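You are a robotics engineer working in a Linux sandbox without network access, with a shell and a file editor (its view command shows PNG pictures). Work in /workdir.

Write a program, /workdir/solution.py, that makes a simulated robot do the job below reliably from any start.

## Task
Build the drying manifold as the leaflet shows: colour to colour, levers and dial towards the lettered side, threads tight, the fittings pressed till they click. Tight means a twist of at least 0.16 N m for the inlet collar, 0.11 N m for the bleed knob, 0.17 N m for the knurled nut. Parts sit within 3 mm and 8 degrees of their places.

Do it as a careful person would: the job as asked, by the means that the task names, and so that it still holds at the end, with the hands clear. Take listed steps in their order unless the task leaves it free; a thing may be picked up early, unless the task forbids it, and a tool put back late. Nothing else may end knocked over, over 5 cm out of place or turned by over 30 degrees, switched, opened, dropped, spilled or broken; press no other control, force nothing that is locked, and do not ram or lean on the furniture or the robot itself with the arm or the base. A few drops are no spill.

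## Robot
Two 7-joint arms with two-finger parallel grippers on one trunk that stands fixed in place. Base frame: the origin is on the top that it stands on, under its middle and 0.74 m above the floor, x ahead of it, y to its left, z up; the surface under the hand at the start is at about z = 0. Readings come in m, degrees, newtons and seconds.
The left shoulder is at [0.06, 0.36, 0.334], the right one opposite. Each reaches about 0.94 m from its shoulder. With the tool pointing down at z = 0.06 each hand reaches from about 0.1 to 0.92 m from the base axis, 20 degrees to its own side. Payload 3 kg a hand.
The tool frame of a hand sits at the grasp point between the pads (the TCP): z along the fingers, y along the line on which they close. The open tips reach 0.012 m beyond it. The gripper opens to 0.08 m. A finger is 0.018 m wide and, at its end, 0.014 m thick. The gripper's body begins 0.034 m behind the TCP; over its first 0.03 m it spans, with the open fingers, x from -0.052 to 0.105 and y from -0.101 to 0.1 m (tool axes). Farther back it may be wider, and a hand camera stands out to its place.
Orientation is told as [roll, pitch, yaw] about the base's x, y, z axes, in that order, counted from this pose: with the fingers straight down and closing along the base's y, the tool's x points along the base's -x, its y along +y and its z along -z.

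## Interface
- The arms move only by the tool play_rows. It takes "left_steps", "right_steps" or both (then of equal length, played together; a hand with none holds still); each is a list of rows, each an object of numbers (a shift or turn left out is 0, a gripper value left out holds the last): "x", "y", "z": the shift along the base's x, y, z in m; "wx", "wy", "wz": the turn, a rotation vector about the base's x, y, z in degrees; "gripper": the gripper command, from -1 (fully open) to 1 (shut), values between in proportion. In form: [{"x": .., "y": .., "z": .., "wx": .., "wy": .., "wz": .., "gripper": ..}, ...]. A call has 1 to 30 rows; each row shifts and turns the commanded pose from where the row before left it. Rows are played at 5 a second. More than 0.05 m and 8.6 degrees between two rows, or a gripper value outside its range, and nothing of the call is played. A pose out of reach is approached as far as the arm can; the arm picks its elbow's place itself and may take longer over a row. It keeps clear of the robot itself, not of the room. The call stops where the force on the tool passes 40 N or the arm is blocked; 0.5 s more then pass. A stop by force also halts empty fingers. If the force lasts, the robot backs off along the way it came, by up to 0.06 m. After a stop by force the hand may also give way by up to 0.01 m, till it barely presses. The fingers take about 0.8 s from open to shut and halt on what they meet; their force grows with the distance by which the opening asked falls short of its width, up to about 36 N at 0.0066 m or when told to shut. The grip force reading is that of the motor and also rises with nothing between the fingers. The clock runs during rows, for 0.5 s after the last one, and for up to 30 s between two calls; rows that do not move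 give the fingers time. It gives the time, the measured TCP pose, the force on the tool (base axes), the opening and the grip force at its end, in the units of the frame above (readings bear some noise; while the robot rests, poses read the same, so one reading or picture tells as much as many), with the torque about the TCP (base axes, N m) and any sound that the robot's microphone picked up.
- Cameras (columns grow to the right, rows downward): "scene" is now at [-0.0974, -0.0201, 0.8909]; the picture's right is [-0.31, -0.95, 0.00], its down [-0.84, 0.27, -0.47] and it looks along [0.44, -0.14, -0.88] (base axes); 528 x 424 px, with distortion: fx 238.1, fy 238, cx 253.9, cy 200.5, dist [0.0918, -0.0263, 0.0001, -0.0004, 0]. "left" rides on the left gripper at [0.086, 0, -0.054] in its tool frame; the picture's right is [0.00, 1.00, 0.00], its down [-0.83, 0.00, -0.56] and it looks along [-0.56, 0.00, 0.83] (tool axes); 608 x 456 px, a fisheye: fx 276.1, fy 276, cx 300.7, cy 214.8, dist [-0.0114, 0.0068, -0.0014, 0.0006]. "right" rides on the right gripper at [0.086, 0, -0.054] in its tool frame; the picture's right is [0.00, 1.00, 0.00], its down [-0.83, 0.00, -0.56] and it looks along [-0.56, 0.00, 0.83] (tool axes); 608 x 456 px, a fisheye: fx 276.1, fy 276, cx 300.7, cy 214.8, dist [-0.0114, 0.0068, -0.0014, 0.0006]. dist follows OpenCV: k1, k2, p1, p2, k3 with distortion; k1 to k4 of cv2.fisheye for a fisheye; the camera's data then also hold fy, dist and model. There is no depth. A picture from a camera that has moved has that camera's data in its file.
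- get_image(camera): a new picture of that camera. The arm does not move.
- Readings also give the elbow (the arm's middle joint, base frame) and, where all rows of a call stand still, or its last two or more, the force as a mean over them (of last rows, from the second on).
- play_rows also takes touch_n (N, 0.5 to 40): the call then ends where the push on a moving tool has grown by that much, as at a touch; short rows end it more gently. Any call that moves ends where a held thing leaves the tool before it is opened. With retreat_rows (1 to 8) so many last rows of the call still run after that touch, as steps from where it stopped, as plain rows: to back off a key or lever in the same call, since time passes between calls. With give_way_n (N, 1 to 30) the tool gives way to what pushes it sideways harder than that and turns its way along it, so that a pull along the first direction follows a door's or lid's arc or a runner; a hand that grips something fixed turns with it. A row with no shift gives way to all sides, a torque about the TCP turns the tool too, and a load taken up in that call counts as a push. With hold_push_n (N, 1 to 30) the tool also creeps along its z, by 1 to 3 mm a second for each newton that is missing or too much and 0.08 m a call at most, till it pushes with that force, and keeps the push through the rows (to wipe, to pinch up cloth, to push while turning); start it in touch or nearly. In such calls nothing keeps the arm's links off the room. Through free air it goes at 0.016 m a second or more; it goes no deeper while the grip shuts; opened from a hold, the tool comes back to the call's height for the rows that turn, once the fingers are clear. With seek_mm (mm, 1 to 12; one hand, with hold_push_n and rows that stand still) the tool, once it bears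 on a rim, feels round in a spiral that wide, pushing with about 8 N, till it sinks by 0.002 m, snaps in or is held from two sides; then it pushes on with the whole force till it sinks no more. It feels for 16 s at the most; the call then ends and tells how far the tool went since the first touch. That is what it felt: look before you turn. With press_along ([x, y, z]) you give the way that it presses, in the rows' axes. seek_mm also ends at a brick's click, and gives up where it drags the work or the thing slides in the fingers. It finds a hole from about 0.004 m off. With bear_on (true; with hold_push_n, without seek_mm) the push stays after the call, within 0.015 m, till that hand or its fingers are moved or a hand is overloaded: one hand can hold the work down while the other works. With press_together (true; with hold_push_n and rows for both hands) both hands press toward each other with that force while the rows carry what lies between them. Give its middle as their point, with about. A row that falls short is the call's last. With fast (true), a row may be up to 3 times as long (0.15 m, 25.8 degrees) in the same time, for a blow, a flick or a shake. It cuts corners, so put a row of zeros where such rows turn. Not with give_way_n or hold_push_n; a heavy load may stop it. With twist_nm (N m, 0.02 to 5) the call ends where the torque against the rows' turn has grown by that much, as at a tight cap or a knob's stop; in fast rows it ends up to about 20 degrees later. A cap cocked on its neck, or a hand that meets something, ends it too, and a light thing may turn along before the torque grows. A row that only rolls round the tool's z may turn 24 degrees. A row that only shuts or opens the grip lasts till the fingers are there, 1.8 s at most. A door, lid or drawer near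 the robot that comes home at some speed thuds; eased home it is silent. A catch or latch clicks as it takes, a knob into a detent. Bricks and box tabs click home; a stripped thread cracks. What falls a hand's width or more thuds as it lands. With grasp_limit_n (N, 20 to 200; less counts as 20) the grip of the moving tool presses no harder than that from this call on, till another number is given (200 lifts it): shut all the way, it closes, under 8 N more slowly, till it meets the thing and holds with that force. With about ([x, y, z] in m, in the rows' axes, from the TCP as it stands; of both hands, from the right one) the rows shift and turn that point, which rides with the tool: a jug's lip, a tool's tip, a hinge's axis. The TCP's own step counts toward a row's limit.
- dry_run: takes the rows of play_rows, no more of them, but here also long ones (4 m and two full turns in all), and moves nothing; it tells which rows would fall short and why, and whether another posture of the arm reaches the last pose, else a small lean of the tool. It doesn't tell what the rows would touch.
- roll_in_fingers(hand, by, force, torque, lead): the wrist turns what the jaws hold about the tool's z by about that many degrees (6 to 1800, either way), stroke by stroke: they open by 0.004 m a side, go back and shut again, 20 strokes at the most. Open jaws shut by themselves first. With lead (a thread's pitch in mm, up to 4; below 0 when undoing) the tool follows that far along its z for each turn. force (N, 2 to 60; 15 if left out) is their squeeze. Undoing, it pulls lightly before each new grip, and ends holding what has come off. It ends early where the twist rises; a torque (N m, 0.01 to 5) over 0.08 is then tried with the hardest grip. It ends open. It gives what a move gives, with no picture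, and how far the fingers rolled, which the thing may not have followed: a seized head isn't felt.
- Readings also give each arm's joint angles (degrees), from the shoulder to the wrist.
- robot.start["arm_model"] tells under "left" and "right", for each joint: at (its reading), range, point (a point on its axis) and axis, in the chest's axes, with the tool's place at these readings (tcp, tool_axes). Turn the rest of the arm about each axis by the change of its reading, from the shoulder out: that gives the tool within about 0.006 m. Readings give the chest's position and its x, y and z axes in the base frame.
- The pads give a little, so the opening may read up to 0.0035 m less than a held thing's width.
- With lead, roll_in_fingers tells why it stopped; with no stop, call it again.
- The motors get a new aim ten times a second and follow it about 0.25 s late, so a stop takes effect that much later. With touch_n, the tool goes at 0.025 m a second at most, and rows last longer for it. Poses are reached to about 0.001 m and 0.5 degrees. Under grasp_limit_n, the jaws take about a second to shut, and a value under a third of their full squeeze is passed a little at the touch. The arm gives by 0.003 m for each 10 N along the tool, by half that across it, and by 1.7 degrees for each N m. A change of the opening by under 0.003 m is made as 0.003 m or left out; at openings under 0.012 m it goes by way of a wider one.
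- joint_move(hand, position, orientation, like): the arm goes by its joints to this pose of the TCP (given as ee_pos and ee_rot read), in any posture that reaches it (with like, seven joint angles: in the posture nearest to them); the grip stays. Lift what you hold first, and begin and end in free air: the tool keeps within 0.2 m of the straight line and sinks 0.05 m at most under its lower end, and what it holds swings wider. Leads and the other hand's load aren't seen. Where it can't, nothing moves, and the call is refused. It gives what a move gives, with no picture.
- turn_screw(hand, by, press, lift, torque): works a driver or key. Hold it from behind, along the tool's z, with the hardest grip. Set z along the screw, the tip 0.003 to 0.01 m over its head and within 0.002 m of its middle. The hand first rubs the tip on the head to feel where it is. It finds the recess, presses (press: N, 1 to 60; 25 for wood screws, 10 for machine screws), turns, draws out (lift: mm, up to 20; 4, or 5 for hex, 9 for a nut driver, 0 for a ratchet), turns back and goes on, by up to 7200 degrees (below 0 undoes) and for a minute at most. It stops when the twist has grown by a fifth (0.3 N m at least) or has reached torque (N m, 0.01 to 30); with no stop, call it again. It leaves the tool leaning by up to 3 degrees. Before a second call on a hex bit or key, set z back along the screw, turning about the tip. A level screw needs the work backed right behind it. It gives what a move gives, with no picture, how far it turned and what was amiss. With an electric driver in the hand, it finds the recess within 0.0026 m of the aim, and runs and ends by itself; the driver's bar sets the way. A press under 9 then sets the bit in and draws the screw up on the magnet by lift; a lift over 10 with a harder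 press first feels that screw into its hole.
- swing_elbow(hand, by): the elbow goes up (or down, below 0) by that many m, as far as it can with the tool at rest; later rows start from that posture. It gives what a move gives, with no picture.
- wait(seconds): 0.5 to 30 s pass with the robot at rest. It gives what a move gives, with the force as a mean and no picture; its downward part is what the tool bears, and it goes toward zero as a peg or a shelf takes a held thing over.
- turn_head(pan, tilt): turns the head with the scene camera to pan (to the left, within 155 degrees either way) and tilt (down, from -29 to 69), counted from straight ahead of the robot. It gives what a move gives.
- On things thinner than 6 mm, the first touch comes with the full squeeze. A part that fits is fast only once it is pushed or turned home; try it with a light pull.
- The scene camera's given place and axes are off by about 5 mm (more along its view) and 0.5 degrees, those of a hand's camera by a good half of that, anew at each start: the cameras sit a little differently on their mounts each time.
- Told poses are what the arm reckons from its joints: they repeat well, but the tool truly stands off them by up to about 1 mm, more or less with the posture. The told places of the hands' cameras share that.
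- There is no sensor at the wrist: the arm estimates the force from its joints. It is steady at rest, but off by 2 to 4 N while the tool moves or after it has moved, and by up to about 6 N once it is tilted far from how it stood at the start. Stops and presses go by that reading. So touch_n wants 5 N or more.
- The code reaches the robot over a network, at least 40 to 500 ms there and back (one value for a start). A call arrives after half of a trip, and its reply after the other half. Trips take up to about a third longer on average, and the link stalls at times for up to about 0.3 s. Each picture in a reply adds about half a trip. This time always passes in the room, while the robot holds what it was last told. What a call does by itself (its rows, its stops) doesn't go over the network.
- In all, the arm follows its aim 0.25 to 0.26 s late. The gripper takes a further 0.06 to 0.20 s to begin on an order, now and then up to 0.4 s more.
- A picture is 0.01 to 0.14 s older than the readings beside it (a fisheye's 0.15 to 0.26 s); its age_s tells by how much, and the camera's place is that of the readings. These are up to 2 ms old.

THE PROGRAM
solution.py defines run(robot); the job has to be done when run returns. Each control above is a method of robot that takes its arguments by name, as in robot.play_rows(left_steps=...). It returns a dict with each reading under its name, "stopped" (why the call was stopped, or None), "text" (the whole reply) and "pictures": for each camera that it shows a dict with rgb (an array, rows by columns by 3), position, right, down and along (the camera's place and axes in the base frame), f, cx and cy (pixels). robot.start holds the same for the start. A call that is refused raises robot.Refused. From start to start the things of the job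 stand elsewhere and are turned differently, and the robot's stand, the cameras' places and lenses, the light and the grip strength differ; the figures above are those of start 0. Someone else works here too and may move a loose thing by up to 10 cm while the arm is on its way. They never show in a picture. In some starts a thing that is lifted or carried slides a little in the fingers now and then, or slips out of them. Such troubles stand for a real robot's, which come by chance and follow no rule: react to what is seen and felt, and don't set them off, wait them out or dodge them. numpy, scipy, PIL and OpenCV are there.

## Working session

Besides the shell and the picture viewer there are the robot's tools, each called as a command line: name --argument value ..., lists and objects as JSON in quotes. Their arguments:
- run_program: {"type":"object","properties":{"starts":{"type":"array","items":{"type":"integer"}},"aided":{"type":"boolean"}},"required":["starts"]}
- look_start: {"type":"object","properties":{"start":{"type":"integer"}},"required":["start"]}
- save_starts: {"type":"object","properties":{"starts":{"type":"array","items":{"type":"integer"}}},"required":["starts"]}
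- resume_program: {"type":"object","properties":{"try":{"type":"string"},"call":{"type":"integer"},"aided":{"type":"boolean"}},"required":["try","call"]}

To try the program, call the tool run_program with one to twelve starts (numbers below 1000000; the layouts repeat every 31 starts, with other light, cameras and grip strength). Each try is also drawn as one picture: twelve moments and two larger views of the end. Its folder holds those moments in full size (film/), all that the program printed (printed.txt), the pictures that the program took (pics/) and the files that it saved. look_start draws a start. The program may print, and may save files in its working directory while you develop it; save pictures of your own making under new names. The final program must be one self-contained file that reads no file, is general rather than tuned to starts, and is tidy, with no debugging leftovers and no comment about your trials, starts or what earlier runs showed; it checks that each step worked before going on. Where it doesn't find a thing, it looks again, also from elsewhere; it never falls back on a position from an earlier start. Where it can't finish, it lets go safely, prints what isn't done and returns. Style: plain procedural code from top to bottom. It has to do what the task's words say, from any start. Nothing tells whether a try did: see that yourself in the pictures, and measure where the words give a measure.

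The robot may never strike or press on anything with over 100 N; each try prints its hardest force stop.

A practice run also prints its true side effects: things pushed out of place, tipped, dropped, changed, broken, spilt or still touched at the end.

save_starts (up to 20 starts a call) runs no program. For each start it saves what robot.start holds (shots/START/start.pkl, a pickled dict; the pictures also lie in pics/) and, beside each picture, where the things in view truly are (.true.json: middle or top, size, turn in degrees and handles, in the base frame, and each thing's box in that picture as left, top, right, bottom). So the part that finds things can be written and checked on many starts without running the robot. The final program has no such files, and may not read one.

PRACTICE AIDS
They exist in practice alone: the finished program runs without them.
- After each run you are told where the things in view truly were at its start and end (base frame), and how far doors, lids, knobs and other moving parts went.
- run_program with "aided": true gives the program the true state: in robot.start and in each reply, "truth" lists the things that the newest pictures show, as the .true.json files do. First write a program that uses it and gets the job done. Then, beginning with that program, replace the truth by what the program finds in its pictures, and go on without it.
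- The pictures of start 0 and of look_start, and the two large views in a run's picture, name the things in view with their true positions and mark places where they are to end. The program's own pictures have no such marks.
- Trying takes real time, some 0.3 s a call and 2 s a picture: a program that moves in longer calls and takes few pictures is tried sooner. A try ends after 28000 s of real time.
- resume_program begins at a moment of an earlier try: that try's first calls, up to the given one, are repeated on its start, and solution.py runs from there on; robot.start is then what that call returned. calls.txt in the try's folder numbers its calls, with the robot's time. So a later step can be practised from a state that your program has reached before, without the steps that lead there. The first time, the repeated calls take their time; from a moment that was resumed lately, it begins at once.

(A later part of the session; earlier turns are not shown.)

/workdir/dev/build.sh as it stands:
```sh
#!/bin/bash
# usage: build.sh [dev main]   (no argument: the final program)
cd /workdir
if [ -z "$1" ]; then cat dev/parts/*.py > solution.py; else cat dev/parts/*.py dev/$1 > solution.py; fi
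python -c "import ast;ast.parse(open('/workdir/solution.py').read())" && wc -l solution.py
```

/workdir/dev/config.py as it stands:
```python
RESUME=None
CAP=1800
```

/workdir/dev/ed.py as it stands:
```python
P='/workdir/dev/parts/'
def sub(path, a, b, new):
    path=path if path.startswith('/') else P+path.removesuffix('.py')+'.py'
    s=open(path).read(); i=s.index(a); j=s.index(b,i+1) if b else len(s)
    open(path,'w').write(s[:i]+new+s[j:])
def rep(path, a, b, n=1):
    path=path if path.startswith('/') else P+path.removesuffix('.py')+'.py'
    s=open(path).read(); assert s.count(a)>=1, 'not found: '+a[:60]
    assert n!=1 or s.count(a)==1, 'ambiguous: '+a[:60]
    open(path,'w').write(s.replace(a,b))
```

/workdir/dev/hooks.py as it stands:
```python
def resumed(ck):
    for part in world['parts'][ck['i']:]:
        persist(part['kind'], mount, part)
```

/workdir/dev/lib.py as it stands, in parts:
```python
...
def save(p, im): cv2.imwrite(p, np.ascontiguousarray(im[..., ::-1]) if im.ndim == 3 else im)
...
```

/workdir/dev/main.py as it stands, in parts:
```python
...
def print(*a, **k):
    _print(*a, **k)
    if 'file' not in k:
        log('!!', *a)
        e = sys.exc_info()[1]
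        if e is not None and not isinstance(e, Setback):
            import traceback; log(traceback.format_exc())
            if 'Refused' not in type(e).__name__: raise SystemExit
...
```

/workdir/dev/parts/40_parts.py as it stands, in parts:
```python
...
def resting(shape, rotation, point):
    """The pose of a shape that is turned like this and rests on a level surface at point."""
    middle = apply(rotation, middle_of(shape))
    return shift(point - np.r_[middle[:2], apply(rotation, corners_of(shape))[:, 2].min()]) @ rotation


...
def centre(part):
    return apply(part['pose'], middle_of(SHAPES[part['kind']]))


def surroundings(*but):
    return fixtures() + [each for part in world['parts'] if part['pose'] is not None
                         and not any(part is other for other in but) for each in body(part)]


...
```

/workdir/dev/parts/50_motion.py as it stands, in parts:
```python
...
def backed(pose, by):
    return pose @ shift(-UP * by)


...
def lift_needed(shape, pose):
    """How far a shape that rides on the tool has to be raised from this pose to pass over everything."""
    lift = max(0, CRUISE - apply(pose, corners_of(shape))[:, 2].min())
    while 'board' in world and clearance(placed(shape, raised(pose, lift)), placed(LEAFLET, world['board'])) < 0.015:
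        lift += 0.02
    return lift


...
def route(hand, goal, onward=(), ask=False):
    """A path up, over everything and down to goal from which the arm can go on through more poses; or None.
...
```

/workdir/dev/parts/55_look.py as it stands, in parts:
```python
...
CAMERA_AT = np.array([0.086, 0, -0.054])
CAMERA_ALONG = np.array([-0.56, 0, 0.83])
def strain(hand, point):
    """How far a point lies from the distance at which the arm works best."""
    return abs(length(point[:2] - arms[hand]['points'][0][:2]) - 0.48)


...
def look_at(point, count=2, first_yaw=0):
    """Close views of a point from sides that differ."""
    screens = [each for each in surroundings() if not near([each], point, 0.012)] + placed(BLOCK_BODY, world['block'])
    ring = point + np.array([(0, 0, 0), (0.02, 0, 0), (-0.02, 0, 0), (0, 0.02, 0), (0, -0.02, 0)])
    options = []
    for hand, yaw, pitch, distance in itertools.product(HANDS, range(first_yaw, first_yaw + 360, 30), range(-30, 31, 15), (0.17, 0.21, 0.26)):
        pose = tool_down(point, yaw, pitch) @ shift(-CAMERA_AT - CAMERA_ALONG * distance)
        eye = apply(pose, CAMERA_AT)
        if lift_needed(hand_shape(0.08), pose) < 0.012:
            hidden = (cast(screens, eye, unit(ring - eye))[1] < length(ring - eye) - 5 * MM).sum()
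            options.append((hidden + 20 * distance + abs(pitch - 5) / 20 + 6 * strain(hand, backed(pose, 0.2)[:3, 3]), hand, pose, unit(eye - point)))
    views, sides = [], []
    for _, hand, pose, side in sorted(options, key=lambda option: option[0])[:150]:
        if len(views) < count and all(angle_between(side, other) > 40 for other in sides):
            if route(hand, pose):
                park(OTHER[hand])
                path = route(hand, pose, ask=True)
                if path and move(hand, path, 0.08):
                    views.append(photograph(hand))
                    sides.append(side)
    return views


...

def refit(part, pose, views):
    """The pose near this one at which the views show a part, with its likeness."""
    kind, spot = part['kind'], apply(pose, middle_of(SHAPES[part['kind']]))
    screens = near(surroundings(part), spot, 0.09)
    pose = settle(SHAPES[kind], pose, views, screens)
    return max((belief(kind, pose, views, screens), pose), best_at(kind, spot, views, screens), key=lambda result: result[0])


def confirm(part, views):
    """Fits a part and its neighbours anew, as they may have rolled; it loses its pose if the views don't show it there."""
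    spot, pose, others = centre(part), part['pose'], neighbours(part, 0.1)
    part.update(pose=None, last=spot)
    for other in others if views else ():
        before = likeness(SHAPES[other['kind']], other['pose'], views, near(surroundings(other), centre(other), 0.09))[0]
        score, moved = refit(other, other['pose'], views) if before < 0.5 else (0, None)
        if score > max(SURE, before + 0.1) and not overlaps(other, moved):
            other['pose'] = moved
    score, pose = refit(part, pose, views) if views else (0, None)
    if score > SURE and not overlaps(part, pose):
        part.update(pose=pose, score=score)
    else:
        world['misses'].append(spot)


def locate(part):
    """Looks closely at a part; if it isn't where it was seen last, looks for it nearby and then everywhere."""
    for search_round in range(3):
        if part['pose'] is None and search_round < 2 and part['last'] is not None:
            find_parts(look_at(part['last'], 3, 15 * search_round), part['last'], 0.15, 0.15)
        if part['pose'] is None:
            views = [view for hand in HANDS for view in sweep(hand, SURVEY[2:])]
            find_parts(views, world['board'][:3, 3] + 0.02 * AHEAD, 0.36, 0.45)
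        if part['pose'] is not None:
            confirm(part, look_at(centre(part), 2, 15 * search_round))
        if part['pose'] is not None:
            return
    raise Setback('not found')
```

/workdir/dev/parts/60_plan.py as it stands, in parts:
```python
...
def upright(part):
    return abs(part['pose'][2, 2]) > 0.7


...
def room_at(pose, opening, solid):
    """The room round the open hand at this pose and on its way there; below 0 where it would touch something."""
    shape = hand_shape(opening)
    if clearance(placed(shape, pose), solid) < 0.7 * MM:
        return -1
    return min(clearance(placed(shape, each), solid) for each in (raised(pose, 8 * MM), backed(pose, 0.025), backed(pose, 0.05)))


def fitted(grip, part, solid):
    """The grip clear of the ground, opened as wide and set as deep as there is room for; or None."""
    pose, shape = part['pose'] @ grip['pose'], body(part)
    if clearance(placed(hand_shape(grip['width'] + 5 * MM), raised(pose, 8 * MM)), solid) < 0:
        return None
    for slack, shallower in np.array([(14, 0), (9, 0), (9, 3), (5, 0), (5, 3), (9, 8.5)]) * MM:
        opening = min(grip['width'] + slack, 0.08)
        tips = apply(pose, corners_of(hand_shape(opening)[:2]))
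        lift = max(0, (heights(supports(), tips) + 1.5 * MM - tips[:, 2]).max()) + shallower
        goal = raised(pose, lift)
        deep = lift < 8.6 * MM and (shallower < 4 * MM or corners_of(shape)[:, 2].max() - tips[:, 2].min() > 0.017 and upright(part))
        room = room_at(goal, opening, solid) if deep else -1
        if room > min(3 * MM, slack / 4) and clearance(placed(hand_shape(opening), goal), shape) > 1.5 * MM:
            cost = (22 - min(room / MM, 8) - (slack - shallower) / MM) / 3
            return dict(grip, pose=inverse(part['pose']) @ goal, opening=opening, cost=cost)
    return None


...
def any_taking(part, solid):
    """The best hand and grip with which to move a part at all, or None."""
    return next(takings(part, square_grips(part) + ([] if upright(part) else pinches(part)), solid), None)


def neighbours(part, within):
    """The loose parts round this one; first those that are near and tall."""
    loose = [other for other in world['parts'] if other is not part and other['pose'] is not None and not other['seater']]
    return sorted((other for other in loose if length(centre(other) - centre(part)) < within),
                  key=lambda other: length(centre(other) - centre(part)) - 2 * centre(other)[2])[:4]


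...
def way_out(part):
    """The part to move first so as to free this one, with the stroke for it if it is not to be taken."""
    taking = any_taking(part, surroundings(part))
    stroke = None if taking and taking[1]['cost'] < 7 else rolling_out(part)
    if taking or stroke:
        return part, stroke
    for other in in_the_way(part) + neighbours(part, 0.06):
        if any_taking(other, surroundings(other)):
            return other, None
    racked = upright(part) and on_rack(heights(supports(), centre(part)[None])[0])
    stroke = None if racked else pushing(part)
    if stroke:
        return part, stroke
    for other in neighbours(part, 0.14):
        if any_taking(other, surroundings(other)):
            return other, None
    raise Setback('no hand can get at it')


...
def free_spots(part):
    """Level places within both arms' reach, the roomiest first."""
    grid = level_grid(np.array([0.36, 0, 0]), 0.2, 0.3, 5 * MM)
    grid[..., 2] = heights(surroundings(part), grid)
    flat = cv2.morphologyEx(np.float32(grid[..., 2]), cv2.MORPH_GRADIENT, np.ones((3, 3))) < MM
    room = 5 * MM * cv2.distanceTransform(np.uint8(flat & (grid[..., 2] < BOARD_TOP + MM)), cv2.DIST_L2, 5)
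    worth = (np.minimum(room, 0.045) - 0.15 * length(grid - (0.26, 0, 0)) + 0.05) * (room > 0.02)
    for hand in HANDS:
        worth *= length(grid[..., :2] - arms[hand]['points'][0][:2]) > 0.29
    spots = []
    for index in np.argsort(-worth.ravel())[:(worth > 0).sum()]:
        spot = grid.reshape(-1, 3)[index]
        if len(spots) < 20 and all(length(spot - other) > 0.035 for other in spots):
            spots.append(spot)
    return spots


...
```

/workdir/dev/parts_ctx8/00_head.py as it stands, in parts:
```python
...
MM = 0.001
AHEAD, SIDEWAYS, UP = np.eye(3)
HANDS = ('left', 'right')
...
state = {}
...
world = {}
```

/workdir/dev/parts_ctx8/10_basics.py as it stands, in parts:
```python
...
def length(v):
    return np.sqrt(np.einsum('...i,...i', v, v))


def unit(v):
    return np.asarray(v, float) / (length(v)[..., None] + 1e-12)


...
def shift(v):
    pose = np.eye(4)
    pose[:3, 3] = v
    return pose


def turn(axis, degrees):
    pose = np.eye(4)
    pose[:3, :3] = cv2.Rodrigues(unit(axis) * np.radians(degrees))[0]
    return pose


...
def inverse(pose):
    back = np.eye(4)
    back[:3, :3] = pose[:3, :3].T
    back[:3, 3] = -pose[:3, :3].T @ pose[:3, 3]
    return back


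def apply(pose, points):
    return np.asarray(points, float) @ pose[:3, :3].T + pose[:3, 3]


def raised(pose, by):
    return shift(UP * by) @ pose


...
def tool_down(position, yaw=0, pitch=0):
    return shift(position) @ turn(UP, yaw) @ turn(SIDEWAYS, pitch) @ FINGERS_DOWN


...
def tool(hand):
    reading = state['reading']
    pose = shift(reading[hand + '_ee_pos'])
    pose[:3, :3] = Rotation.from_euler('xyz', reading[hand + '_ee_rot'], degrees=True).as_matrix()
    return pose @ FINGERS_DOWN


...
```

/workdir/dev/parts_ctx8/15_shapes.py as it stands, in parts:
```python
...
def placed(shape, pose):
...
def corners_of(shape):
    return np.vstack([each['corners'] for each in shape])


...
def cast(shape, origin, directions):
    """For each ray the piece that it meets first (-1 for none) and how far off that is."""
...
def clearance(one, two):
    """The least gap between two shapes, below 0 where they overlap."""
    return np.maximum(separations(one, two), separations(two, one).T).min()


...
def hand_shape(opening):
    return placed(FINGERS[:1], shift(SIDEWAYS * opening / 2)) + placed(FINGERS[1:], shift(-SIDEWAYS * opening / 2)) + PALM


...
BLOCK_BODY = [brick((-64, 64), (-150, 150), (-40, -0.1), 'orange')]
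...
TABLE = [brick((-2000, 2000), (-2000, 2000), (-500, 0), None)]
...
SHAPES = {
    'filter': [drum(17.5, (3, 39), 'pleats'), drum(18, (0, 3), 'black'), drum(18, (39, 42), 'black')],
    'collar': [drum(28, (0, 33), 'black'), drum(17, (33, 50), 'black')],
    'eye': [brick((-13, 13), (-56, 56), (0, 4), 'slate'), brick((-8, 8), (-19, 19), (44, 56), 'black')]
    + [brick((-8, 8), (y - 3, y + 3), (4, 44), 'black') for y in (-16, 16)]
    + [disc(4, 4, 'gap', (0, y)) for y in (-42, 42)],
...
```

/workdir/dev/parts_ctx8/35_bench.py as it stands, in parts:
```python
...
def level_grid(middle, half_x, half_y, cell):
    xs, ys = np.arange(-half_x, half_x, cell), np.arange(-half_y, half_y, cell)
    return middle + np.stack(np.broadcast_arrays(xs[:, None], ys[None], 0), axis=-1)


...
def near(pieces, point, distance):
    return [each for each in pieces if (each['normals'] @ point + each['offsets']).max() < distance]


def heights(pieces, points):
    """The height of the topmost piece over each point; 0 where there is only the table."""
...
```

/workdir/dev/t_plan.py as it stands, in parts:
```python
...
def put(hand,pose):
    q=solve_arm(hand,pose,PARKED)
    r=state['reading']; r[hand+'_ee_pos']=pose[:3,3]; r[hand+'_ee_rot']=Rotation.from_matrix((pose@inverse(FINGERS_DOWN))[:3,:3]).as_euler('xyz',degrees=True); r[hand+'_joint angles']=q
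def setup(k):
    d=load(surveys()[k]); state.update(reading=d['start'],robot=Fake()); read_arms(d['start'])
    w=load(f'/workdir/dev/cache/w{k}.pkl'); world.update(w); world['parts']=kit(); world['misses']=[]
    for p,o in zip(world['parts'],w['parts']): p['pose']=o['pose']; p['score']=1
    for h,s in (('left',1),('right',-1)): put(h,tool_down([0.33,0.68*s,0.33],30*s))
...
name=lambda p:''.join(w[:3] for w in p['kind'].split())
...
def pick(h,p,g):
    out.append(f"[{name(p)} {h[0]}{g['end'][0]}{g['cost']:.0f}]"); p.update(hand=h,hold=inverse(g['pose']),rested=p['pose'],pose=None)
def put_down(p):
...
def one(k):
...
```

```bash
cd /workdir && export OMP_NUM_THREADS=1 OPENBLAS_NUM_THREADS=1; cat > /tmp/t17.py <<'EOF'
exec(open('/workdir/dev/t_plan.py').read().split("if __name__")[0])
_l=laydown
def laydown(hand, part):
    shape, hold, solid = SHAPES[part['kind']], part['hold'], surroundings(part) + TABLE
    opening = min(np.ptp(apply(hold, corners_of(shape))[:, 1]) + 8 * MM, 0.08)
    sp=free_spots(part); c=[0,0,0,0]
    for spot, yaw in itertools.product(sp, (0, 90, -90, 180, 45, -45, 135, -135)):
        pose = resting(shape, turn(UP, yaw) @ shift(-part['rested'][:3, 3]) @ part['rested'], spot)
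        goal = pose @ inverse(hold)
        goal = raised(goal, max(0, spot[2] + 1.5 * MM - apply(goal, corners_of(hand_shape(opening)))[:, 2].min()))
        if room_at(goal, opening, solid) > 3 * MM:
            c[0]+=1
            if clearance(placed(shape, raised(pose, 0.012)), solid) > 0.01:
                c[1]+=1
                if route(hand, raised(goal, 0.04), [goal], True):
                    c[2]+=1
                    if route(hand, raised(goal, 0.04), [goal, backed(goal, 0.05), raised(backed(goal, 0.05), 0.1)], True): c[3]+=1
    print(part['kind'],hand,len(sp),c,np.round(np.array(sp)[:,:2]*1000).tolist())
    if c[3]==0:
        g=level_grid(np.array([.36,0,0]),.26,.42,.0012); h=heights(surroundings(part),g)
        save('/tmp/b.png',np.ascontiguousarray(cv2.applyColorMap(np.uint8(np.clip(h*2500,0,255)),cv2.COLORMAP_JET)[::-1,::-1,::-1])); print(part['rested'][:3,3]); sys.exit()
    return _l(hand,part)
one(17)
EOF
python /tmp/t17.py
```

```text
collar left 20 [134, 58, 51, 51] [[260.0, 0.0], [260.0, 35.0], [230.0, -20.0], [225.0, 15.0], [225.0, 50.0], [220.0, -55.0], [285.0, 60.0], [460.0, 60.0], [220.0, 85.0], [480.0, -70.0], [220.0, -90.0], [160.0, 0.0], [480.0, 90.0], [160.0, -35.0], [160.0, 35.0], [160.0, -70.0], [160.0, 70.0], [480.0, -105.0], [275.0, -165.0], [445.0, 25.0]]
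stopper left 20 [39, 38, 35, 35] [[225.0, 55.0], [220.0, -50.0], [280.0, 60.0], [460.0, 60.0], [220.0, -85.0], [480.0, -70.0], [220.0, 90.0], [160.0, 0.0], [480.0, 90.0], [160.0, -35.0], [160.0, 35.0], [160.0, -70.0], [160.0, 70.0], [480.0, -105.0], [275.0, -165.0], [445.0, 25.0], [480.0, -140.0], [275.0, 165.0], [445.0, 95.0], [480.0, -175.0]]
blue valve left 20 [16, 16, 9, 9] [[220.0, -50.0], [280.0, 60.0], [460.0, 60.0], [220.0, -85.0], [480.0, -70.0], [220.0, 105.0], [160.0, 0.0], [480.0, 90.0], [160.0, -35.0], [160.0, 35.0], [160.0, -70.0], [160.0, 70.0], [480.0, -105.0], [275.0, -165.0], [445.0, 25.0], [480.0, -140.0], [275.0, 165.0], [445.0, 95.0], [480.0, -175.0], [460.0, -40.0]]
filter right 20 [114, 104, 94, 94] [[220.0, -50.0], [280.0, 60.0], [480.0, -10.0], [480.0, -45.0], [220.0, -85.0], [220.0, 105.0], [160.0, 0.0], [480.0, -80.0], [160.0, -35.0], [160.0, 35.0], [160.0, -70.0], [160.0, 70.0], [480.0, -115.0], [275.0, -165.0], [275.0, 165.0], [480.0, -150.0], [445.0, 5.0], [480.0, -185.0], [440.0, 110.0], [490.0, 105.0]]
blue valve left 20 [31, 16, 15, 15] [[280.0, 60.0], [460.0, 20.0], [460.0, 55.0], [460.0, 90.0], [480.0, -10.0], [480.0, -45.0], [220.0, 105.0], [160.0, 0.0], [480.0, -80.0], [220.0, -95.0], [160.0, -35.0], [160.0, 35.0], [160.0, -70.0], [160.0, 70.0], [480.0, -115.0], [275.0, -165.0], [275.0, 165.0], [480.0, -150.0], [480.0, -185.0], [495.0, 25.0]]
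blue valve left 20 [38, 23, 22, 22] [[280.0, 60.0], [460.0, 20.0], [460.0, 55.0], [460.0, 90.0], [480.0, -10.0], [480.0, -45.0], [220.0, 105.0], [160.0, 0.0], [480.0, -80.0], [220.0, -95.0], [160.0, -35.0], [160.0, 35.0], [160.0, -70.0], [160.0, 70.0], [480.0, -115.0], [275.0, -165.0], [275.0, 165.0], [480.0, -150.0], [480.0, -185.0], [495.0, 25.0]]
blue valve left 20 [38, 23, 22, 22] [[280.0, 60.0], [460.0, 20.0], [460.0, 55.0], [460.0, 90.0], [480.0, -10.0], [480.0, -45.0], [220.0, 105.0], [160.0, 0.0], [480.0, -80.0], [220.0, -95.0], [160.0, -35.0], [160.0, 35.0], [160.0, -70.0], [160.0, 70.0], [480.0, -115.0], [275.0, -165.0], [275.0, 165.0], [480.0, -150.0], [480.0, -185.0], [495.0, 25.0]]
blue valve left 20 [38, 23, 22, 22] [[280.0, 60.0], [460.0, 20.0], [460.0, 55.0], [460.0, 90.0], [480.0, -10.0], [480.0, -45.0], [220.0, 105.0], [160.0, 0.0], [480.0, -80.0], [220.0, -95.0], [160.0, -35.0], [160.0, 35.0], [160.0, -70.0], [160.0, 70.0], [480.0, -115.0], [275.0, -165.0], [275.0, 165.0], [480.0, -150.0], [480.0, -185.0], [495.0, 25.0]]
red tail right 20 [30, 30, 29, 29] [[280.0, 60.0], [460.0, 90.0], [480.0, -45.0], [220.0, 105.0], [160.0, 0.0], [480.0, -80.0], [220.0, -95.0], [160.0, -35.0], [160.0, 35.0], [160.0, -70.0], [160.0, 70.0], [480.0, -115.0], [275.0, -165.0], [275.0, 165.0], [480.0, -150.0], [480.0, -185.0], [440.0, 60.0], [495.0, 70.0], [495.0, 105.0], [495.0, -10.0]]
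yellow tail right 20 [22, 22, 20, 20] [[280.0, 60.0], [480.0, -45.0], [220.0, 105.0], [160.0, 0.0], [480.0, -80.0], [220.0, -95.0], [160.0, -35.0], [160.0, 35.0], [160.0, -70.0], [160.0, 70.0], [480.0, -115.0], [275.0, -165.0], [275.0, 165.0], [480.0, -150.0], [480.0, -185.0], [495.0, -10.0], [455.0, 170.0], [500.0, 55.0], [495.0, 90.0], [470.0, -220.0]]
eye left 20 [120, 17, 8, 8] [[260.0, 0.0], [230.0, -20.0], [275.0, 35.0], [225.0, 15.0], [220.0, -55.0], [480.0, -45.0], [220.0, -90.0], [160.0, 0.0], [480.0, -80.0], [285.0, 70.0], [160.0, -35.0], [160.0, 35.0], [160.0, -70.0], [160.0, 70.0], [480.0, -115.0], [275.0, -165.0], [275.0, 165.0], [480.0, -150.0], [480.0, -185.0], [495.0, -10.0]]
stopper right 20 [70, 70, 61, 61] [[260.0, 0.0], [260.0, 35.0], [230.0, -20.0], [265.0, 70.0], [225.0, 15.0], [225.0, 50.0], [260.0, -150.0], [220.0, -55.0], [275.0, 105.0], [480.0, -45.0], [220.0, -90.0], [160.0, 0.0], [480.0, -80.0], [160.0, -35.0], [160.0, 35.0], [160.0, -70.0], [160.0, 70.0], [230.0, -125.0], [480.0, -115.0], [275.0, 165.0]]
red valve left 20 [53, 52, 47, 45] [[260.0, 0.0], [260.0, 35.0], [230.0, -20.0], [265.0, 70.0], [225.0, 15.0], [225.0, 50.0], [260.0, -150.0], [220.0, -55.0], [275.0, 105.0], [480.0, -45.0], [220.0, -90.0], [160.0, 0.0], [480.0, -80.0], [160.0, -35.0], [160.0, 35.0], [160.0, -70.0], [160.0, 70.0], [230.0, -125.0], [480.0, -115.0], [275.0, 165.0]]
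blue valve left 20 [60, 52, 48, 48] [[260.0, 0.0], [260.0, 35.0], [230.0, -20.0], [265.0, 70.0], [225.0, 15.0], [225.0, 50.0], [260.0, -150.0], [220.0, -55.0], [460.0, 20.0], [275.0, 105.0], [480.0, -10.0], [480.0, -45.0], [220.0, -90.0], [160.0, 0.0], [480.0, -80.0], [160.0, -35.0], [160.0, 35.0], [160.0, -70.0], [160.0, 70.0], [230.0, -125.0]]
yellow valve left 20 [68, 67, 60, 59] [[260.0, 0.0], [260.0, 35.0], [255.0, -35.0], [235.0, -65.0], [265.0, 70.0], [260.0, -90.0], [225.0, 0.0], [225.0, 35.0], [235.0, -115.0], [260.0, -140.0], [215.0, -35.0], [460.0, 20.0], [275.0, 105.0], [480.0, -10.0], [480.0, -45.0], [160.0, 0.0], [480.0, -80.0], [230.0, 70.0], [160.0, -35.0], [160.0, 35.0]]
red tail left 20 [80, 76, 48, 48] [[260.0, 0.0], [260.0, 35.0], [255.0, -35.0], [235.0, -65.0], [265.0, 70.0], [260.0, -90.0], [225.0, 0.0], [225.0, 35.0], [235.0, -115.0], [260.0, -140.0], [215.0, -35.0], [460.0, 20.0], [275.0, 105.0], [460.0, 55.0], [460.0, 90.0], [480.0, -10.0], [480.0, -45.0], [160.0, 0.0], [480.0, -80.0], [230.0, 70.0]]
red tail left 20 [83, 79, 55, 55] [[260.0, 0.0], [260.0, 35.0], [255.0, -35.0], [235.0, -65.0], [265.0, 70.0], [260.0, -90.0], [225.0, 0.0], [225.0, 35.0], [235.0, -115.0], [260.0, -140.0], [215.0, -35.0], [460.0, 20.0], [275.0, 105.0], [460.0, 55.0], [460.0, 90.0], [480.0, -10.0], [480.0, -45.0], [160.0, 0.0], [480.0, -80.0], [230.0, 70.0]]
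red tail left 20 [83, 79, 55, 55] [[260.0, 0.0], [260.0, 35.0], [255.0, -35.0], [235.0, -65.0], [265.0, 70.0], [260.0, -90.0], [225.0, 0.0], [225.0, 35.0], [235.0, -115.0], [260.0, -140.0], [215.0, -35.0], [460.0, 20.0], [275.0, 105.0], [460.0, 55.0], [460.0, 90.0], [480.0, -10.0], [480.0, -45.0], [160.0, 0.0], [480.0, -80.0], [230.0, 70.0]]
red tail left 20 [83, 79, 55, 55] [[260.0, 0.0], [260.0, 35.0], [255.0, -35.0], [235.0, -65.0], [265.0, 70.0], [260.0, -90.0], [225.0, 0.0], [225.0, 35.0], [235.0, -115.0], [260.0, -140.0], [215.0, -35.0], [460.0, 20.0], [275.0, 105.0], [460.0, 55.0], [460.0, 90.0], [480.0, -10.0], [480.0, -45.0], [160.0, 0.0], [480.0, -80.0], [230.0, 70.0]]
red tail left 20 [83, 79, 55, 55] [[260.0, 0.0], [260.0, 35.0], [255.0, -35.0], [235.0, -65.0], [265.0, 70.0], [260.0, -90.0], [225.0, 0.0], [225.0, 35.0], [235.0, -115.0], [260.0, -140.0], [215.0, -35.0], [460.0, 20.0], [275.0, 105.0], [460.0, 55.0], [460.0, 90.0], [480.0, -10.0], [480.0, -45.0], [160.0, 0.0], [480.0, -80.0], [230.0, 70.0]]
red tail left 20 [83, 79, 55, 55] [[260.0, 0.0], [260.0, 35.0], [255.0, -35.0], [235.0, -65.0], [265.0, 70.0], [260.0, -90.0], [225.0, 0.0], [225.0, 35.0], [235.0, -115.0], [260.0, -140.0], [215.0, -35.0], [460.0, 20.0], [275.0, 105.0], [460.0, 55.0], [460.0, 90.0], [480.0, -10.0], [480.0, -45.0], [160.0, 0.0], [480.0, -80.0], [230.0, 70.0]]
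blue tail right 20 [81, 76, 42, 42] [[260.0, 0.0], [260.0, 35.0], [255.0, -35.0], [235.0, -65.0], [265.0, 70.0], [260.0, -90.0], [225.0, 0.0], [225.0, 35.0], [235.0, -115.0], [260.0, -140.0], [215.0, -35.0], [460.0, 20.0], [275.0, 105.0], [460.0, 55.0], [460.0, 90.0], [480.0, -10.0], [480.0, -45.0], [160.0, 0.0], [480.0, -80.0], [230.0, 70.0]]
green tail right 20 [127, 127, 82, 82] [[260.0, 0.0], [260.0, 35.0], [255.0, -35.0], [235.0, 60.0], [235.0, -65.0], [265.0, 80.0], [260.0, -90.0], [225.0, 0.0], [235.0, -115.0], [230.0, 95.0], [260.0, -140.0], [215.0, -35.0], [460.0, 20.0], [460.0, 55.0], [460.0, 90.0], [480.0, -10.0], [480.0, -45.0], [160.0, 0.0], [480.0, -80.0], [160.0, -35.0]]
17: [col lt0] <push sto> [sto la3] <push bluval> [bluval la11] [fil rt0] [bluval lf1] [bluval lf0] NOPLACE [bluval lf0] NOPLACE [bluval lf0] NOPLACE <roll redtai> [redtai ra5] [yeltai ra7] | [eye lt2] [sto ra3] [redval la3] [bluval la3] [yelval la3] [redtai lt0] [redtai lf0] NOPLACE [redtai lf0] NOPLACE [redtai lf0] NOPLACE [redtai lf0] NOPLACE [redtai lf0] NOPLACE **greval STUCK** [blutai ra5] [gretai rt1] 103s
```

```bash
cd /workdir && export OMP_NUM_THREADS=1 OPENBLAS_NUM_THREADS=1; cat > /tmp/t17.py <<'EOF'
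exec(open('/workdir/dev/t_plan.py').read().split("if __name__")[0])
setup(17)
for p in world['parts']: print(p['kind'], centre(p)*1000, p['pose'][:3,2])
g=level_grid(np.array([.36,0,0]),.26,.42,.0008); h=heights(surroundings(),g)
save('/tmp/b.png',np.ascontiguousarray(cv2.applyColorMap(np.uint8(np.clip(h*2500,0,255)),cv2.COLORMAP_JET)[::-1,::-1,::-1]))
EOF
python /tmp/t17.py
```

```text
filter [491.94  -5.34  30.05] [-0. -0.  1.]
collar [472.74 105.73  34.  ] [-0.  0.  1.]
eye [ 250.74 -460.81   39.05] [ 0.01 -0.01  1.  ]
nut [ 246.03 -129.54   18.65] [-0.  0.  1.]
nut [ 136.11 -117.78    9.65] [0. 0. 1.]
knob [ 466.21 -373.16   22.02] [-0. -0.  1.]
gauge [ 480.14 -468.     18.15] [ 0.62  0.78 -0.  ]
stopper [545.99 110.71   9.94] [-0.97  0.24 -0.  ]
stopper [259.9   95.33  18.94] [0.7  0.72 0.  ]
red valve [ 254.93 -229.68   17.51] [-0.19  0.98  0.  ]
blue valve [543.27  68.15   8.51] [-0.11 -0.99  0.  ]
yellow valve [265.33 -78.45  17.51] [-0.13 -0.99  0.  ]
green valve [388.92   5.87  36.  ] [0. 0. 1.]
red tail [ 420.46 -460.88   18.24] [ 0.2  -0.98 -0.08]
blue tail [ 463.61 -268.51   17.45] [0.86 0.51 0.  ]
yellow tail [ 421.31 -402.25   17.45] [-0.07 -1.   -0.  ]
green tail [ 337.86 -422.27   35.  ] [-0. -0.  1.]
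```

View /tmp/b.png

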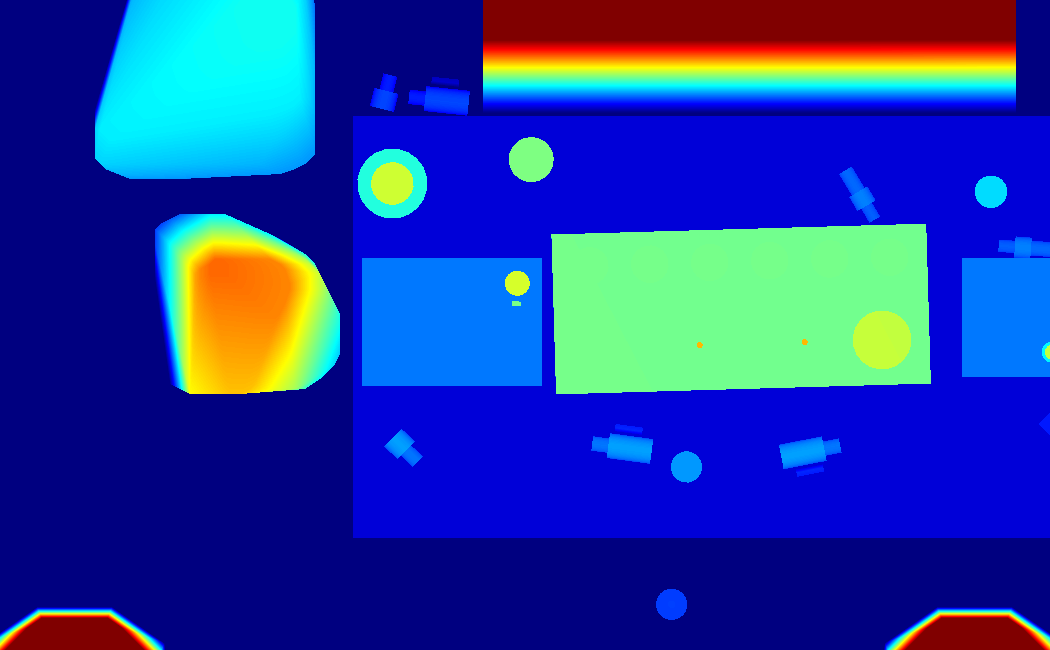

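```bash
cd /workdir && export OMP_NUM_THREADS=1 OPENBLAS_NUM_THREADS=1; cat > /tmp/e.py <<'EOF'
exec(open('/workdir/dev/ed.py').read())
rep('60_plan', '''        deep = lift < 8.6 * MM and (shallower < 4 * MM or corners_of(shape)[:, 2].max() - tips[:, 2].min() > 0.017 and upright(part))
''', '''        overlap = corners_of(shape)[:, 2].max() - tips[:, 2].min() - lift
        deep = lift < 8.6 * MM and (shallower < 4 * MM or overlap > 8 * MM and upright(part))
''')
EOF
grep -n "tips = apply(pose" -A3 dev/parts/60_plan.py; sed -n 112,123p dev/parts/15_shapes.py; sed -n 60,84p dev/parts/15_shapes.py
```

```text
75:        tips = apply(pose, corners_of(hand_shape(opening)[:2]))
76-        lift = max(0, (heights(supports(), tips) + 1.5 * MM - tips[:, 2]).max()) + shallower
77-        goal = raised(pose, lift)
78-        deep = lift < 8.6 * MM and (shallower < 4 * MM or corners_of(shape)[:, 2].max() - tips[:, 2].min() > 0.017 and upright(part))
SHAPES = {
    'filter': [drum(17.5, (3, 39), 'pleats'), drum(18, (0, 3), 'black'), drum(18, (39, 42), 'black')],
    'collar': [drum(28, (0, 33), 'black'), drum(17, (33, 50), 'black')],
    'eye': [brick((-13, 13), (-56, 56), (0, 4), 'slate'), brick((-8, 8), (-19, 19), (44, 56), 'black')]
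    + [brick((-8, 8), (y - 3, y + 3), (4, 44), 'black') for y in (-16, 16)]
    + [disc(4, 4, 'gap', (0, y)) for y in (-42, 42)],
    'nut': [drum(12.5, (7, 19), 'mirror'), drum(8, (0, 7), 'mirror'), disc(12.5, 19, 'steel'), disc(12.5, 7, 'steel'),
            disc(8, 0, 'steel'), disc(3, 19.1, 'hole'), disc(3, -0.1, 'hole')],
    'knob': [drum(13, (12, 26), 'mirror'), drum(3.5, (0, 12), 'brass'), disc(13, 26, 'white'), disc(13, 12, 'white')],
    'gauge': [drum(20, (-9, 9), 'mirror', (0, 45), 0), drum(7, (13, 26), 'brass'), drum(5, (0, 13), 'brass'),
              disc(20, 9, 'face', (0, 45), 0), disc(20, -9, 'face', (0, 45), 0), disc(2.2, 9.2, 'hole', (0, 45), 0)],
    'stopper': [drum(10, (13, 28), 'black'), drum(5.8, (0, 13), 'black')]}
def separations(one, two):
    """For each piece of one shape how far each piece of the other lies outside its farthest face."""
    beyond = np.vstack([each['normals'] for each in one]) @ corners_of(two).T
    beyond = np.minimum.reduceat(beyond, np.cumsum([0] + [len(each['corners']) for each in two[:-1]]), axis=1)
    beyond += np.concatenate([each['offsets'] for each in one])[:, None]
    return np.maximum.reduceat(beyond, np.cumsum([0] + [len(each['normals']) for each in one[:-1]]), axis=0)


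def clearance(one, two):
    """The least gap between two shapes, below 0 where they overlap."""
    return np.maximum(separations(one, two), separations(two, one).T).min()


FINGERS = [piece([(x * half, side * y, z) for x in (1, -1) for half, thick, z in ((9, 14, 12), (10.5, 27, -34))
                  for y in (0, thick)], None) for side in (1, -1)]
PALM = [piece([(x * half, y, z) for x in (1, -1) for y in (-101, 101) for half, z in ((20, -34), (30, -60), (32, -100))], None),
        brick((-52, -20), (-18, 18), (-48, -84), None),
        piece([(x, y, z) for y in (-16, 16) for x, z in ((98, -48), (111, -68), (75, -62), (90, -100))], None),
        piece([(x, y, z) for y in (-10, 10) for x, z in ((82, -65), (28, -87), (28, -102), (85, -80))], None),
        drum(48, (-100, -260), None)]


def hand_shape(opening):
    return placed(FINGERS[:1], shift(SIDEWAYS * opening / 2)) + placed(FINGERS[1:], shift(-SIDEWAYS * opening / 2)) + PALM
```

```bash
cd /workdir && export OMP_NUM_THREADS=1 OPENBLAS_NUM_THREADS=1; cat > /tmp/e.py <<'EOF'
exec(open('/workdir/dev/ed.py').read())
rep('60_plan', '''        deep = lift < 8.6 * MM and (shallower < 4 * MM or corners_of(shape)[:, 2].max() - tips[:, 2].min() > 0.017 and upright(part))
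''', '''        tall = upright(part) and corners_of(shape)[:, 2].max() - tips[:, 2].min() - lift > 8 * MM
        deep = lift < 8.6 * MM if shallower < 4 * MM else tall
''')
rep('60_plan', '(5, 3), (9, 8.5)]', '(5, 3), (9, 9.5)]')
rep('60_plan', '''    for other in neighbours(part, 0.14):
        if any_taking(other, surroundings(other)):
''', '''    for other in neighbours(part, 0.14):
        if not other['tried'] and any_taking(other, surroundings(other)):
''')
rep('60_plan', '''        if len(spots) < 20 and all(length(spot - other) > 0.035 for other in spots):
''', '''        if len(spots) < 20 and all(length((spot - other)[:2]) > 0.035 for other in spots + [part['last']]):
''')
rep('/workdir/dev/t_plan.py', "p.update(hand=h,hold=inverse(g['pose']),rested=p['pose'],pose=None)", "p['tried'].append((h,p['pose']@g['pose'])); p.update(hand=h,hold=inverse(g['pose']),rested=p['pose'],last=centre(p),pose=None)")
EOF
python /tmp/e.py; time python dev/t_plan.py 17 19 1 6 13 20 2>&1
```

```text
19: [greval la12] [yeltai rt2] <roll redtai> [gretai ra10] | [sto la3] [bluval la3] [redtai ra3] 21s
1: <roll sto> [greval la3] [yeltai ra7] [redtai ra15] | [sto ra3] [sto lt6] [redval ra3] [blutai la6] 21s
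17: [col lt0] <push sto> [sto la3] <push bluval> [bluval la11] [greval lt9] <roll redtai> [redtai ra5] [yeltai ra7] | [eye lt2] [sto ra3] [sto rt3] [redval la3] [bluval la3] [yelval la3] [blutai ra5] [gretai rt1] 52s
13: [redtai ra6] [yeltai rf1] | [nut lt1] [nut rt2] [sto la6] [blutai ra4] [gretai ra5] 29s
6: [col lt0] [fil lt0] <push sto> <push sto> [blutai rt1] [redtai rt0] [gau rf0] <roll yeltai> | [eye lt1] [nut rt2] [nut rt4] [sto ra5] [bluval rf0] [yelval lf0] [yeltai ra6] [gretai ra4] 62s
20: [sto la6] [gau ra4] <roll blutai> [kno rt0] [blutai ra5] [gretai ra6] | [col lt1] [nut lt4] [sto la3] [redval ra7] [bluval la6] [yelval la3] [redtai ra7] [yeltai ra3] 32s
real	1m52.651s
user	3m34.536s
sys	0m0.175s
```

```bash
cd /workdir && export OMP_NUM_THREADS=1 OPENBLAS_NUM_THREADS=1; cat > /tmp/tl.py <<'EOF'
exec(open('/workdir/dev/t_plan.py').read().split("if __name__")[0])
def park(h): pass
def move(h,path,*a,**k): put(h,path[-1]); return True
def photograph(h):
    t=tool(h); q=np.array(state['reading'][h+'_joint angles']); put(h,tool_down([0.33,0.68*(1 if h=='left' else -1),0.33],30*(1 if h=='left' else -1))); return h[0]
for k in (6,13,20,22,27,28):
    setup(k); o=[]
    for p in world['parts']:
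        if p['pose'] is None: o.append('?'+name(p)); continue
        v=look_at(centre(p))
        if len(v)<2: o.append(f"{name(p)} {centre(p)[:2]} {v}")
    print(k,o,flush=True)
EOF
time python /tmp/tl.py
```

```text
6 ['nut [ 0.14 -0.44] []']
13 []
20 []
22 []
27 []
28 []
real	0m50.025s
user	0m49.875s
sys	0m0.096s
```

```bash
cd /workdir && export OMP_NUM_THREADS=1 OPENBLAS_NUM_THREADS=1; cat >> /tmp/tl.py <<'EOF'
EOF
cat > /tmp/tl2.py <<'EOF'
exec(open('/tmp/tl.py').read().split("for k in (6")[0])
setup(6); p=[p for p in world['parts'] if p['kind']=='nut' and centre(p)[0]<.16 and centre(p)[1]<-.4][0]; point=centre(p); print(point)
screens = [each for each in surroundings() if not near([each], point, 0.012)] + placed(BLOCK_BODY, world['block'])
ring = point + np.array([(0, 0, 0), (0.02, 0, 0), (-0.02, 0, 0), (0, 0.02, 0), (0, -0.02, 0)])
options = []
for hand, yaw, pitch, distance in itertools.product(HANDS, range(0, 360, 30), range(-30, 31, 15), (0.17, 0.21, 0.26)):
    pose = tool_down(point, yaw, pitch) @ shift(-CAMERA_AT - CAMERA_ALONG * distance)
    eye = apply(pose, CAMERA_AT)
    if lift_needed(hand_shape(0.08), pose) < 0.012:
        hidden = (cast(screens, eye, unit(ring - eye))[1] < length(ring - eye) - 5 * MM).sum()
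        options.append((hidden + 20 * distance + abs(pitch - 5) / 20 + 6 * strain(hand, backed(pose, 0.2)[:3, 3]), hand, pose, (yaw,pitch,distance)))
options.sort(key=lambda o:o[0]); print(len(options))
n=0
for i,(c,h,pose,d) in enumerate(options):
    ok=route(h,pose) is not None
    if ok or i<12: print(i,f'{c:.1f}',h,d,pose[:3,3],ok); n+=ok
    if n>15: break
EOF
python /tmp/tl2.py; grep -n "def follow" -B32 -A22 dev/parts/10_basics.py
```

```text
[ 0.14 -0.44  0.01]
96
0 7.0 left (270, 0, 0.26) [ 0.14 -0.38  0.17] False
1 7.1 left (240, 0, 0.26) [ 0.17 -0.38  0.17] False
2 7.2 left (210, 0, 0.26) [ 0.2  -0.41  0.17] False
3 7.3 right (150, 0, 0.26) [ 0.2  -0.46  0.17] False
4 7.3 right (120, 0, 0.26) [ 0.17 -0.49  0.17] False
5 7.4 right (180, 0, 0.26) [ 0.2  -0.44  0.17] False
6 7.4 right (90, 0, 0.26) [ 0.14 -0.49  0.17] False
7 7.4 left (90, 15, 0.26) [ 0.14 -0.45  0.18] False
8 7.4 left (180, 0, 0.26) [ 0.2  -0.44  0.17] False
9 7.4 left (240, -15, 0.26) [ 0.19 -0.35  0.15] False
10 7.4 left (120, 15, 0.26) [ 0.15 -0.45  0.18] False
11 7.4 left (60, 15, 0.26) [ 0.14 -0.45  0.18] False
113-        points[k], axes[k] = pose[:3, :3] @ point + pose[:3, 3], pose[:3, :3] @ axis
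114-        step = np.eye(4)
115-        step[:3, :3] = cv2.Rodrigues(axis * by)[0]
116-        step[:3, 3] = point - step[:3, :3] @ point
117-        pose = pose @ step
118-    return pose @ arm['home'], points, axes
119-
120-
121-def solve_arm(hand, goal, angles, rounds=12):
122-    """Joint angles near the given ones that reach goal, or None."""
123-    low, high = arms[hand]['limits']
124-    for count in range(rounds):
125-        pose, points, axes = arm_at(hand, angles)
126-        error = np.r_[goal[:3, 3] - pose[:3, 3], 0.3 * cv2.Rodrigues(goal[:3, :3] @ pose[:3, :3].T)[0][:, 0]]
127-        if count > 1 and length(error) < 0.0015:
128-            return angles
129-        jacobian = np.vstack([cross(axes, pose[:3, 3] - points).T, 0.3 * axes.T])
130-        pseudo = jacobian.T @ np.linalg.inv(jacobian @ jacobian.T + 2e-4 * np.eye(6))
131-        ease = np.maximum(low + 20 - angles, 0) - np.maximum(angles - high + 20, 0) - angles * ELBOW_PULL
132-        step = np.degrees(pseudo @ error) + (np.eye(7) - pseudo @ jacobian) @ ease * 0.6 ** count
133-        angles = np.clip(angles + step * min(1, 25 / (abs(step).max() + 1e-9)), low + 1.5, high - 1.5)
134-    return None
135-
136-
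137-def clear_of_robot(hand, angles):
138-    """Whether the arm keeps its distance from the head's mast and from the other arm's shoulder."""
139-    pose, points, _ = arm_at(hand, angles)
140-    points = np.vstack([points[[3, 5]], apply(pose, [(0, 0, -0.13), (0, 0.08, -0.07), (0, -0.08, -0.07), (0.09, 0, -0.07)])])
141-    return all((length(points[:, :2] - column) > room).all() for column, room in (
142-        (MAST, (0.19, 0.11, 0.11, 0.09, 0.09, 0.08)), (arms[OTHER[hand]]['points'][0][:2], (0.3, 0.215, 0.2, 0.13, 0.13, 0.13))))
143-
144-
145:def follow(hand, path, angles):
146-    """Whether the arm can keep to a path from these joint angles."""
147-    for index, pose in enumerate(path):
148-        angles = solve_arm(hand, pose, angles)
149-        if angles is None or (index > 0 and not clear_of_robot(hand, angles)):
150-            return False
151-    return True
```

```bash
cd /workdir && export OMP_NUM_THREADS=1 OPENBLAS_NUM_THREADS=1; sed -i 's/range(-30, 31, 15), (0.17, 0.21, 0.26)/range(-30, 46, 15), (0.17, 0.21, 0.26,0.31,0.37)/; s/if ok or i<12/if ok/' /tmp/tl2.py; python /tmp/tl2.py; python dev/lg.py 024_start68 | grep -n -i "nut" | head -20
```

```text
[ 0.14 -0.44  0.01]
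408
64 8.1 right (330, 45, 0.26) [ 0.21 -0.47  0.17] True
68 8.1 right (300, 45, 0.26) [ 0.18 -0.5   0.17] True
76 8.2 right (0, 45, 0.26) [ 0.22 -0.44  0.17] True
78 8.3 right (270, 45, 0.26) [ 0.14 -0.51  0.17] True
79 8.3 right (150, -15, 0.31) [ 0.26 -0.5   0.18] True
80 8.3 right (120, -15, 0.31) [ 0.21 -0.55  0.18] True
93 8.5 right (150, -30, 0.31) [ 0.3  -0.52  0.14] True
97 8.5 right (120, -30, 0.31) [ 0.23 -0.59  0.14] True
107 8.6 right (180, -30, 0.31) [ 0.32 -0.44  0.14] True
112 8.7 right (90, -30, 0.31) [ 0.14 -0.61  0.14] True
113 8.7 left (240, -30, 0.31) [ 0.23 -0.28  0.14] True
125 8.8 left (30, 45, 0.26) [ 0.21 -0.4   0.17] True
126 8.8 left (210, -15, 0.31) [ 0.26 -0.37  0.18] True
137 8.8 right (210, -30, 0.31) [ 0.3  -0.35  0.14] True
148 8.9 right (60, -30, 0.31) [ 0.06 -0.59  0.14] True
166 9.1 right (330, 45, 0.31) [ 0.22 -0.48  0.22] True
101:== mount 3 nut call 388 t 810 real 1227
102: confirm nut pic71 n0 0.80 nopose true []
103: confirm nut pic83 n0 0.64 nopose true [[0.241, -0.503, 0.019], [0.144, -0.435, 0.01]]
104: confirm nut pic95 n0 0.64 nopose true [[0.241, -0.503, 0.019], [0.144, -0.435, 0.01]]
105:!! nut: not found
106:== mount 3 nut call 444 t 986 real 1396
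107: confirm nut pic107 n0 0.63 nopose true [[0.241, -0.503, 0.019], [0.144, -0.435, 0.01]]
108: confirm nut pic119 n0 0.64 nopose true [[0.241, -0.503, 0.019], [0.144, -0.435, 0.01]]
109: confirm nut pic131 n0 0.64 nopose true [[0.241, -0.503, 0.019], [0.144, -0.435, 0.01]]
110:!! nut: not found
111:== mount 3 nut call 525 t 1224 real 1590
112: confirm nut pic143 n0 0.65 nopose true [[0.241, -0.503, 0.019], [0.144, -0.435, 0.01]]
113: confirm nut pic155 n0 0.65 nopose true [[0.241, -0.503, 0.019], [0.144, -0.435, 0.01]]
114: confirm nut pic167 n0 0.65 nopose true [[0.241, -0.503, 0.019], [0.144, -0.435, 0.01]]
115:!! nut: not found
116:== mount 3 nut call 606 t 1463 real 1777
117: confirm nut pic179 n0 0.65 nopose true [[0.241, -0.503, 0.019], [0.144, -0.435, 0.01]]
118: confirm nut pic191 n0 0.65 nopose true [[0.241, -0.503, 0.019], [0.144, -0.435, 0.01]]
119: confirm nut pic203 n0 0.65 nopose true [[0.241, -0.503, 0.019], [0.144, -0.435, 0.01]]
120:!! nut: not found
```

```bash
cd /workdir && export OMP_NUM_THREADS=1 OPENBLAS_NUM_THREADS=1; cat > /tmp/e.py <<'EOF'
exec(open('/workdir/dev/ed.py').read())
rep('55_look', '''    for hand, yaw, pitch, distance in itertools.product(HANDS, range(first_yaw, first_yaw + 360, 30), range(-30, 31, 15), (0.17, 0.21, 0.26)):
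''', '''    for hand, yaw, pitch, distance in itertools.product(
            HANDS, range(first_yaw, first_yaw + 360, 30), range(-30, 46, 15), (0.17, 0.21, 0.26, 0.31)):
''')
rep('55_look', "key=lambda option: option[0])[:150]:", "key=lambda option: option[0])[:250]:")
rep('55_look', "    for other in others if views else ():\n", "    for other in others:\n")
rep('55_look', "refit(part, pose, views) if views else (0, None)\n", "refit(part, pose, views)\n")
rep('55_look', '''        if part['pose'] is not None:
            confirm(part, look_at(centre(part), 2, 15 * search_round))
''', '''        views = [] if part['pose'] is None else look_at(centre(part), 2, 15 * search_round)
        if views:
            confirm(part, views)
''')
EOF
python /tmp/e.py; sed -i 's/for k in (6,13,20,22,27,28)/for k in (6,)/' /tmp/tl.py; python /tmp/tl.py; printf 'RESUME=None\nCAP=3900\n' > dev/config.py; dev/build.sh main.py; rm -f dev/STOP
```

```text
6 []
1943 solution.py
```

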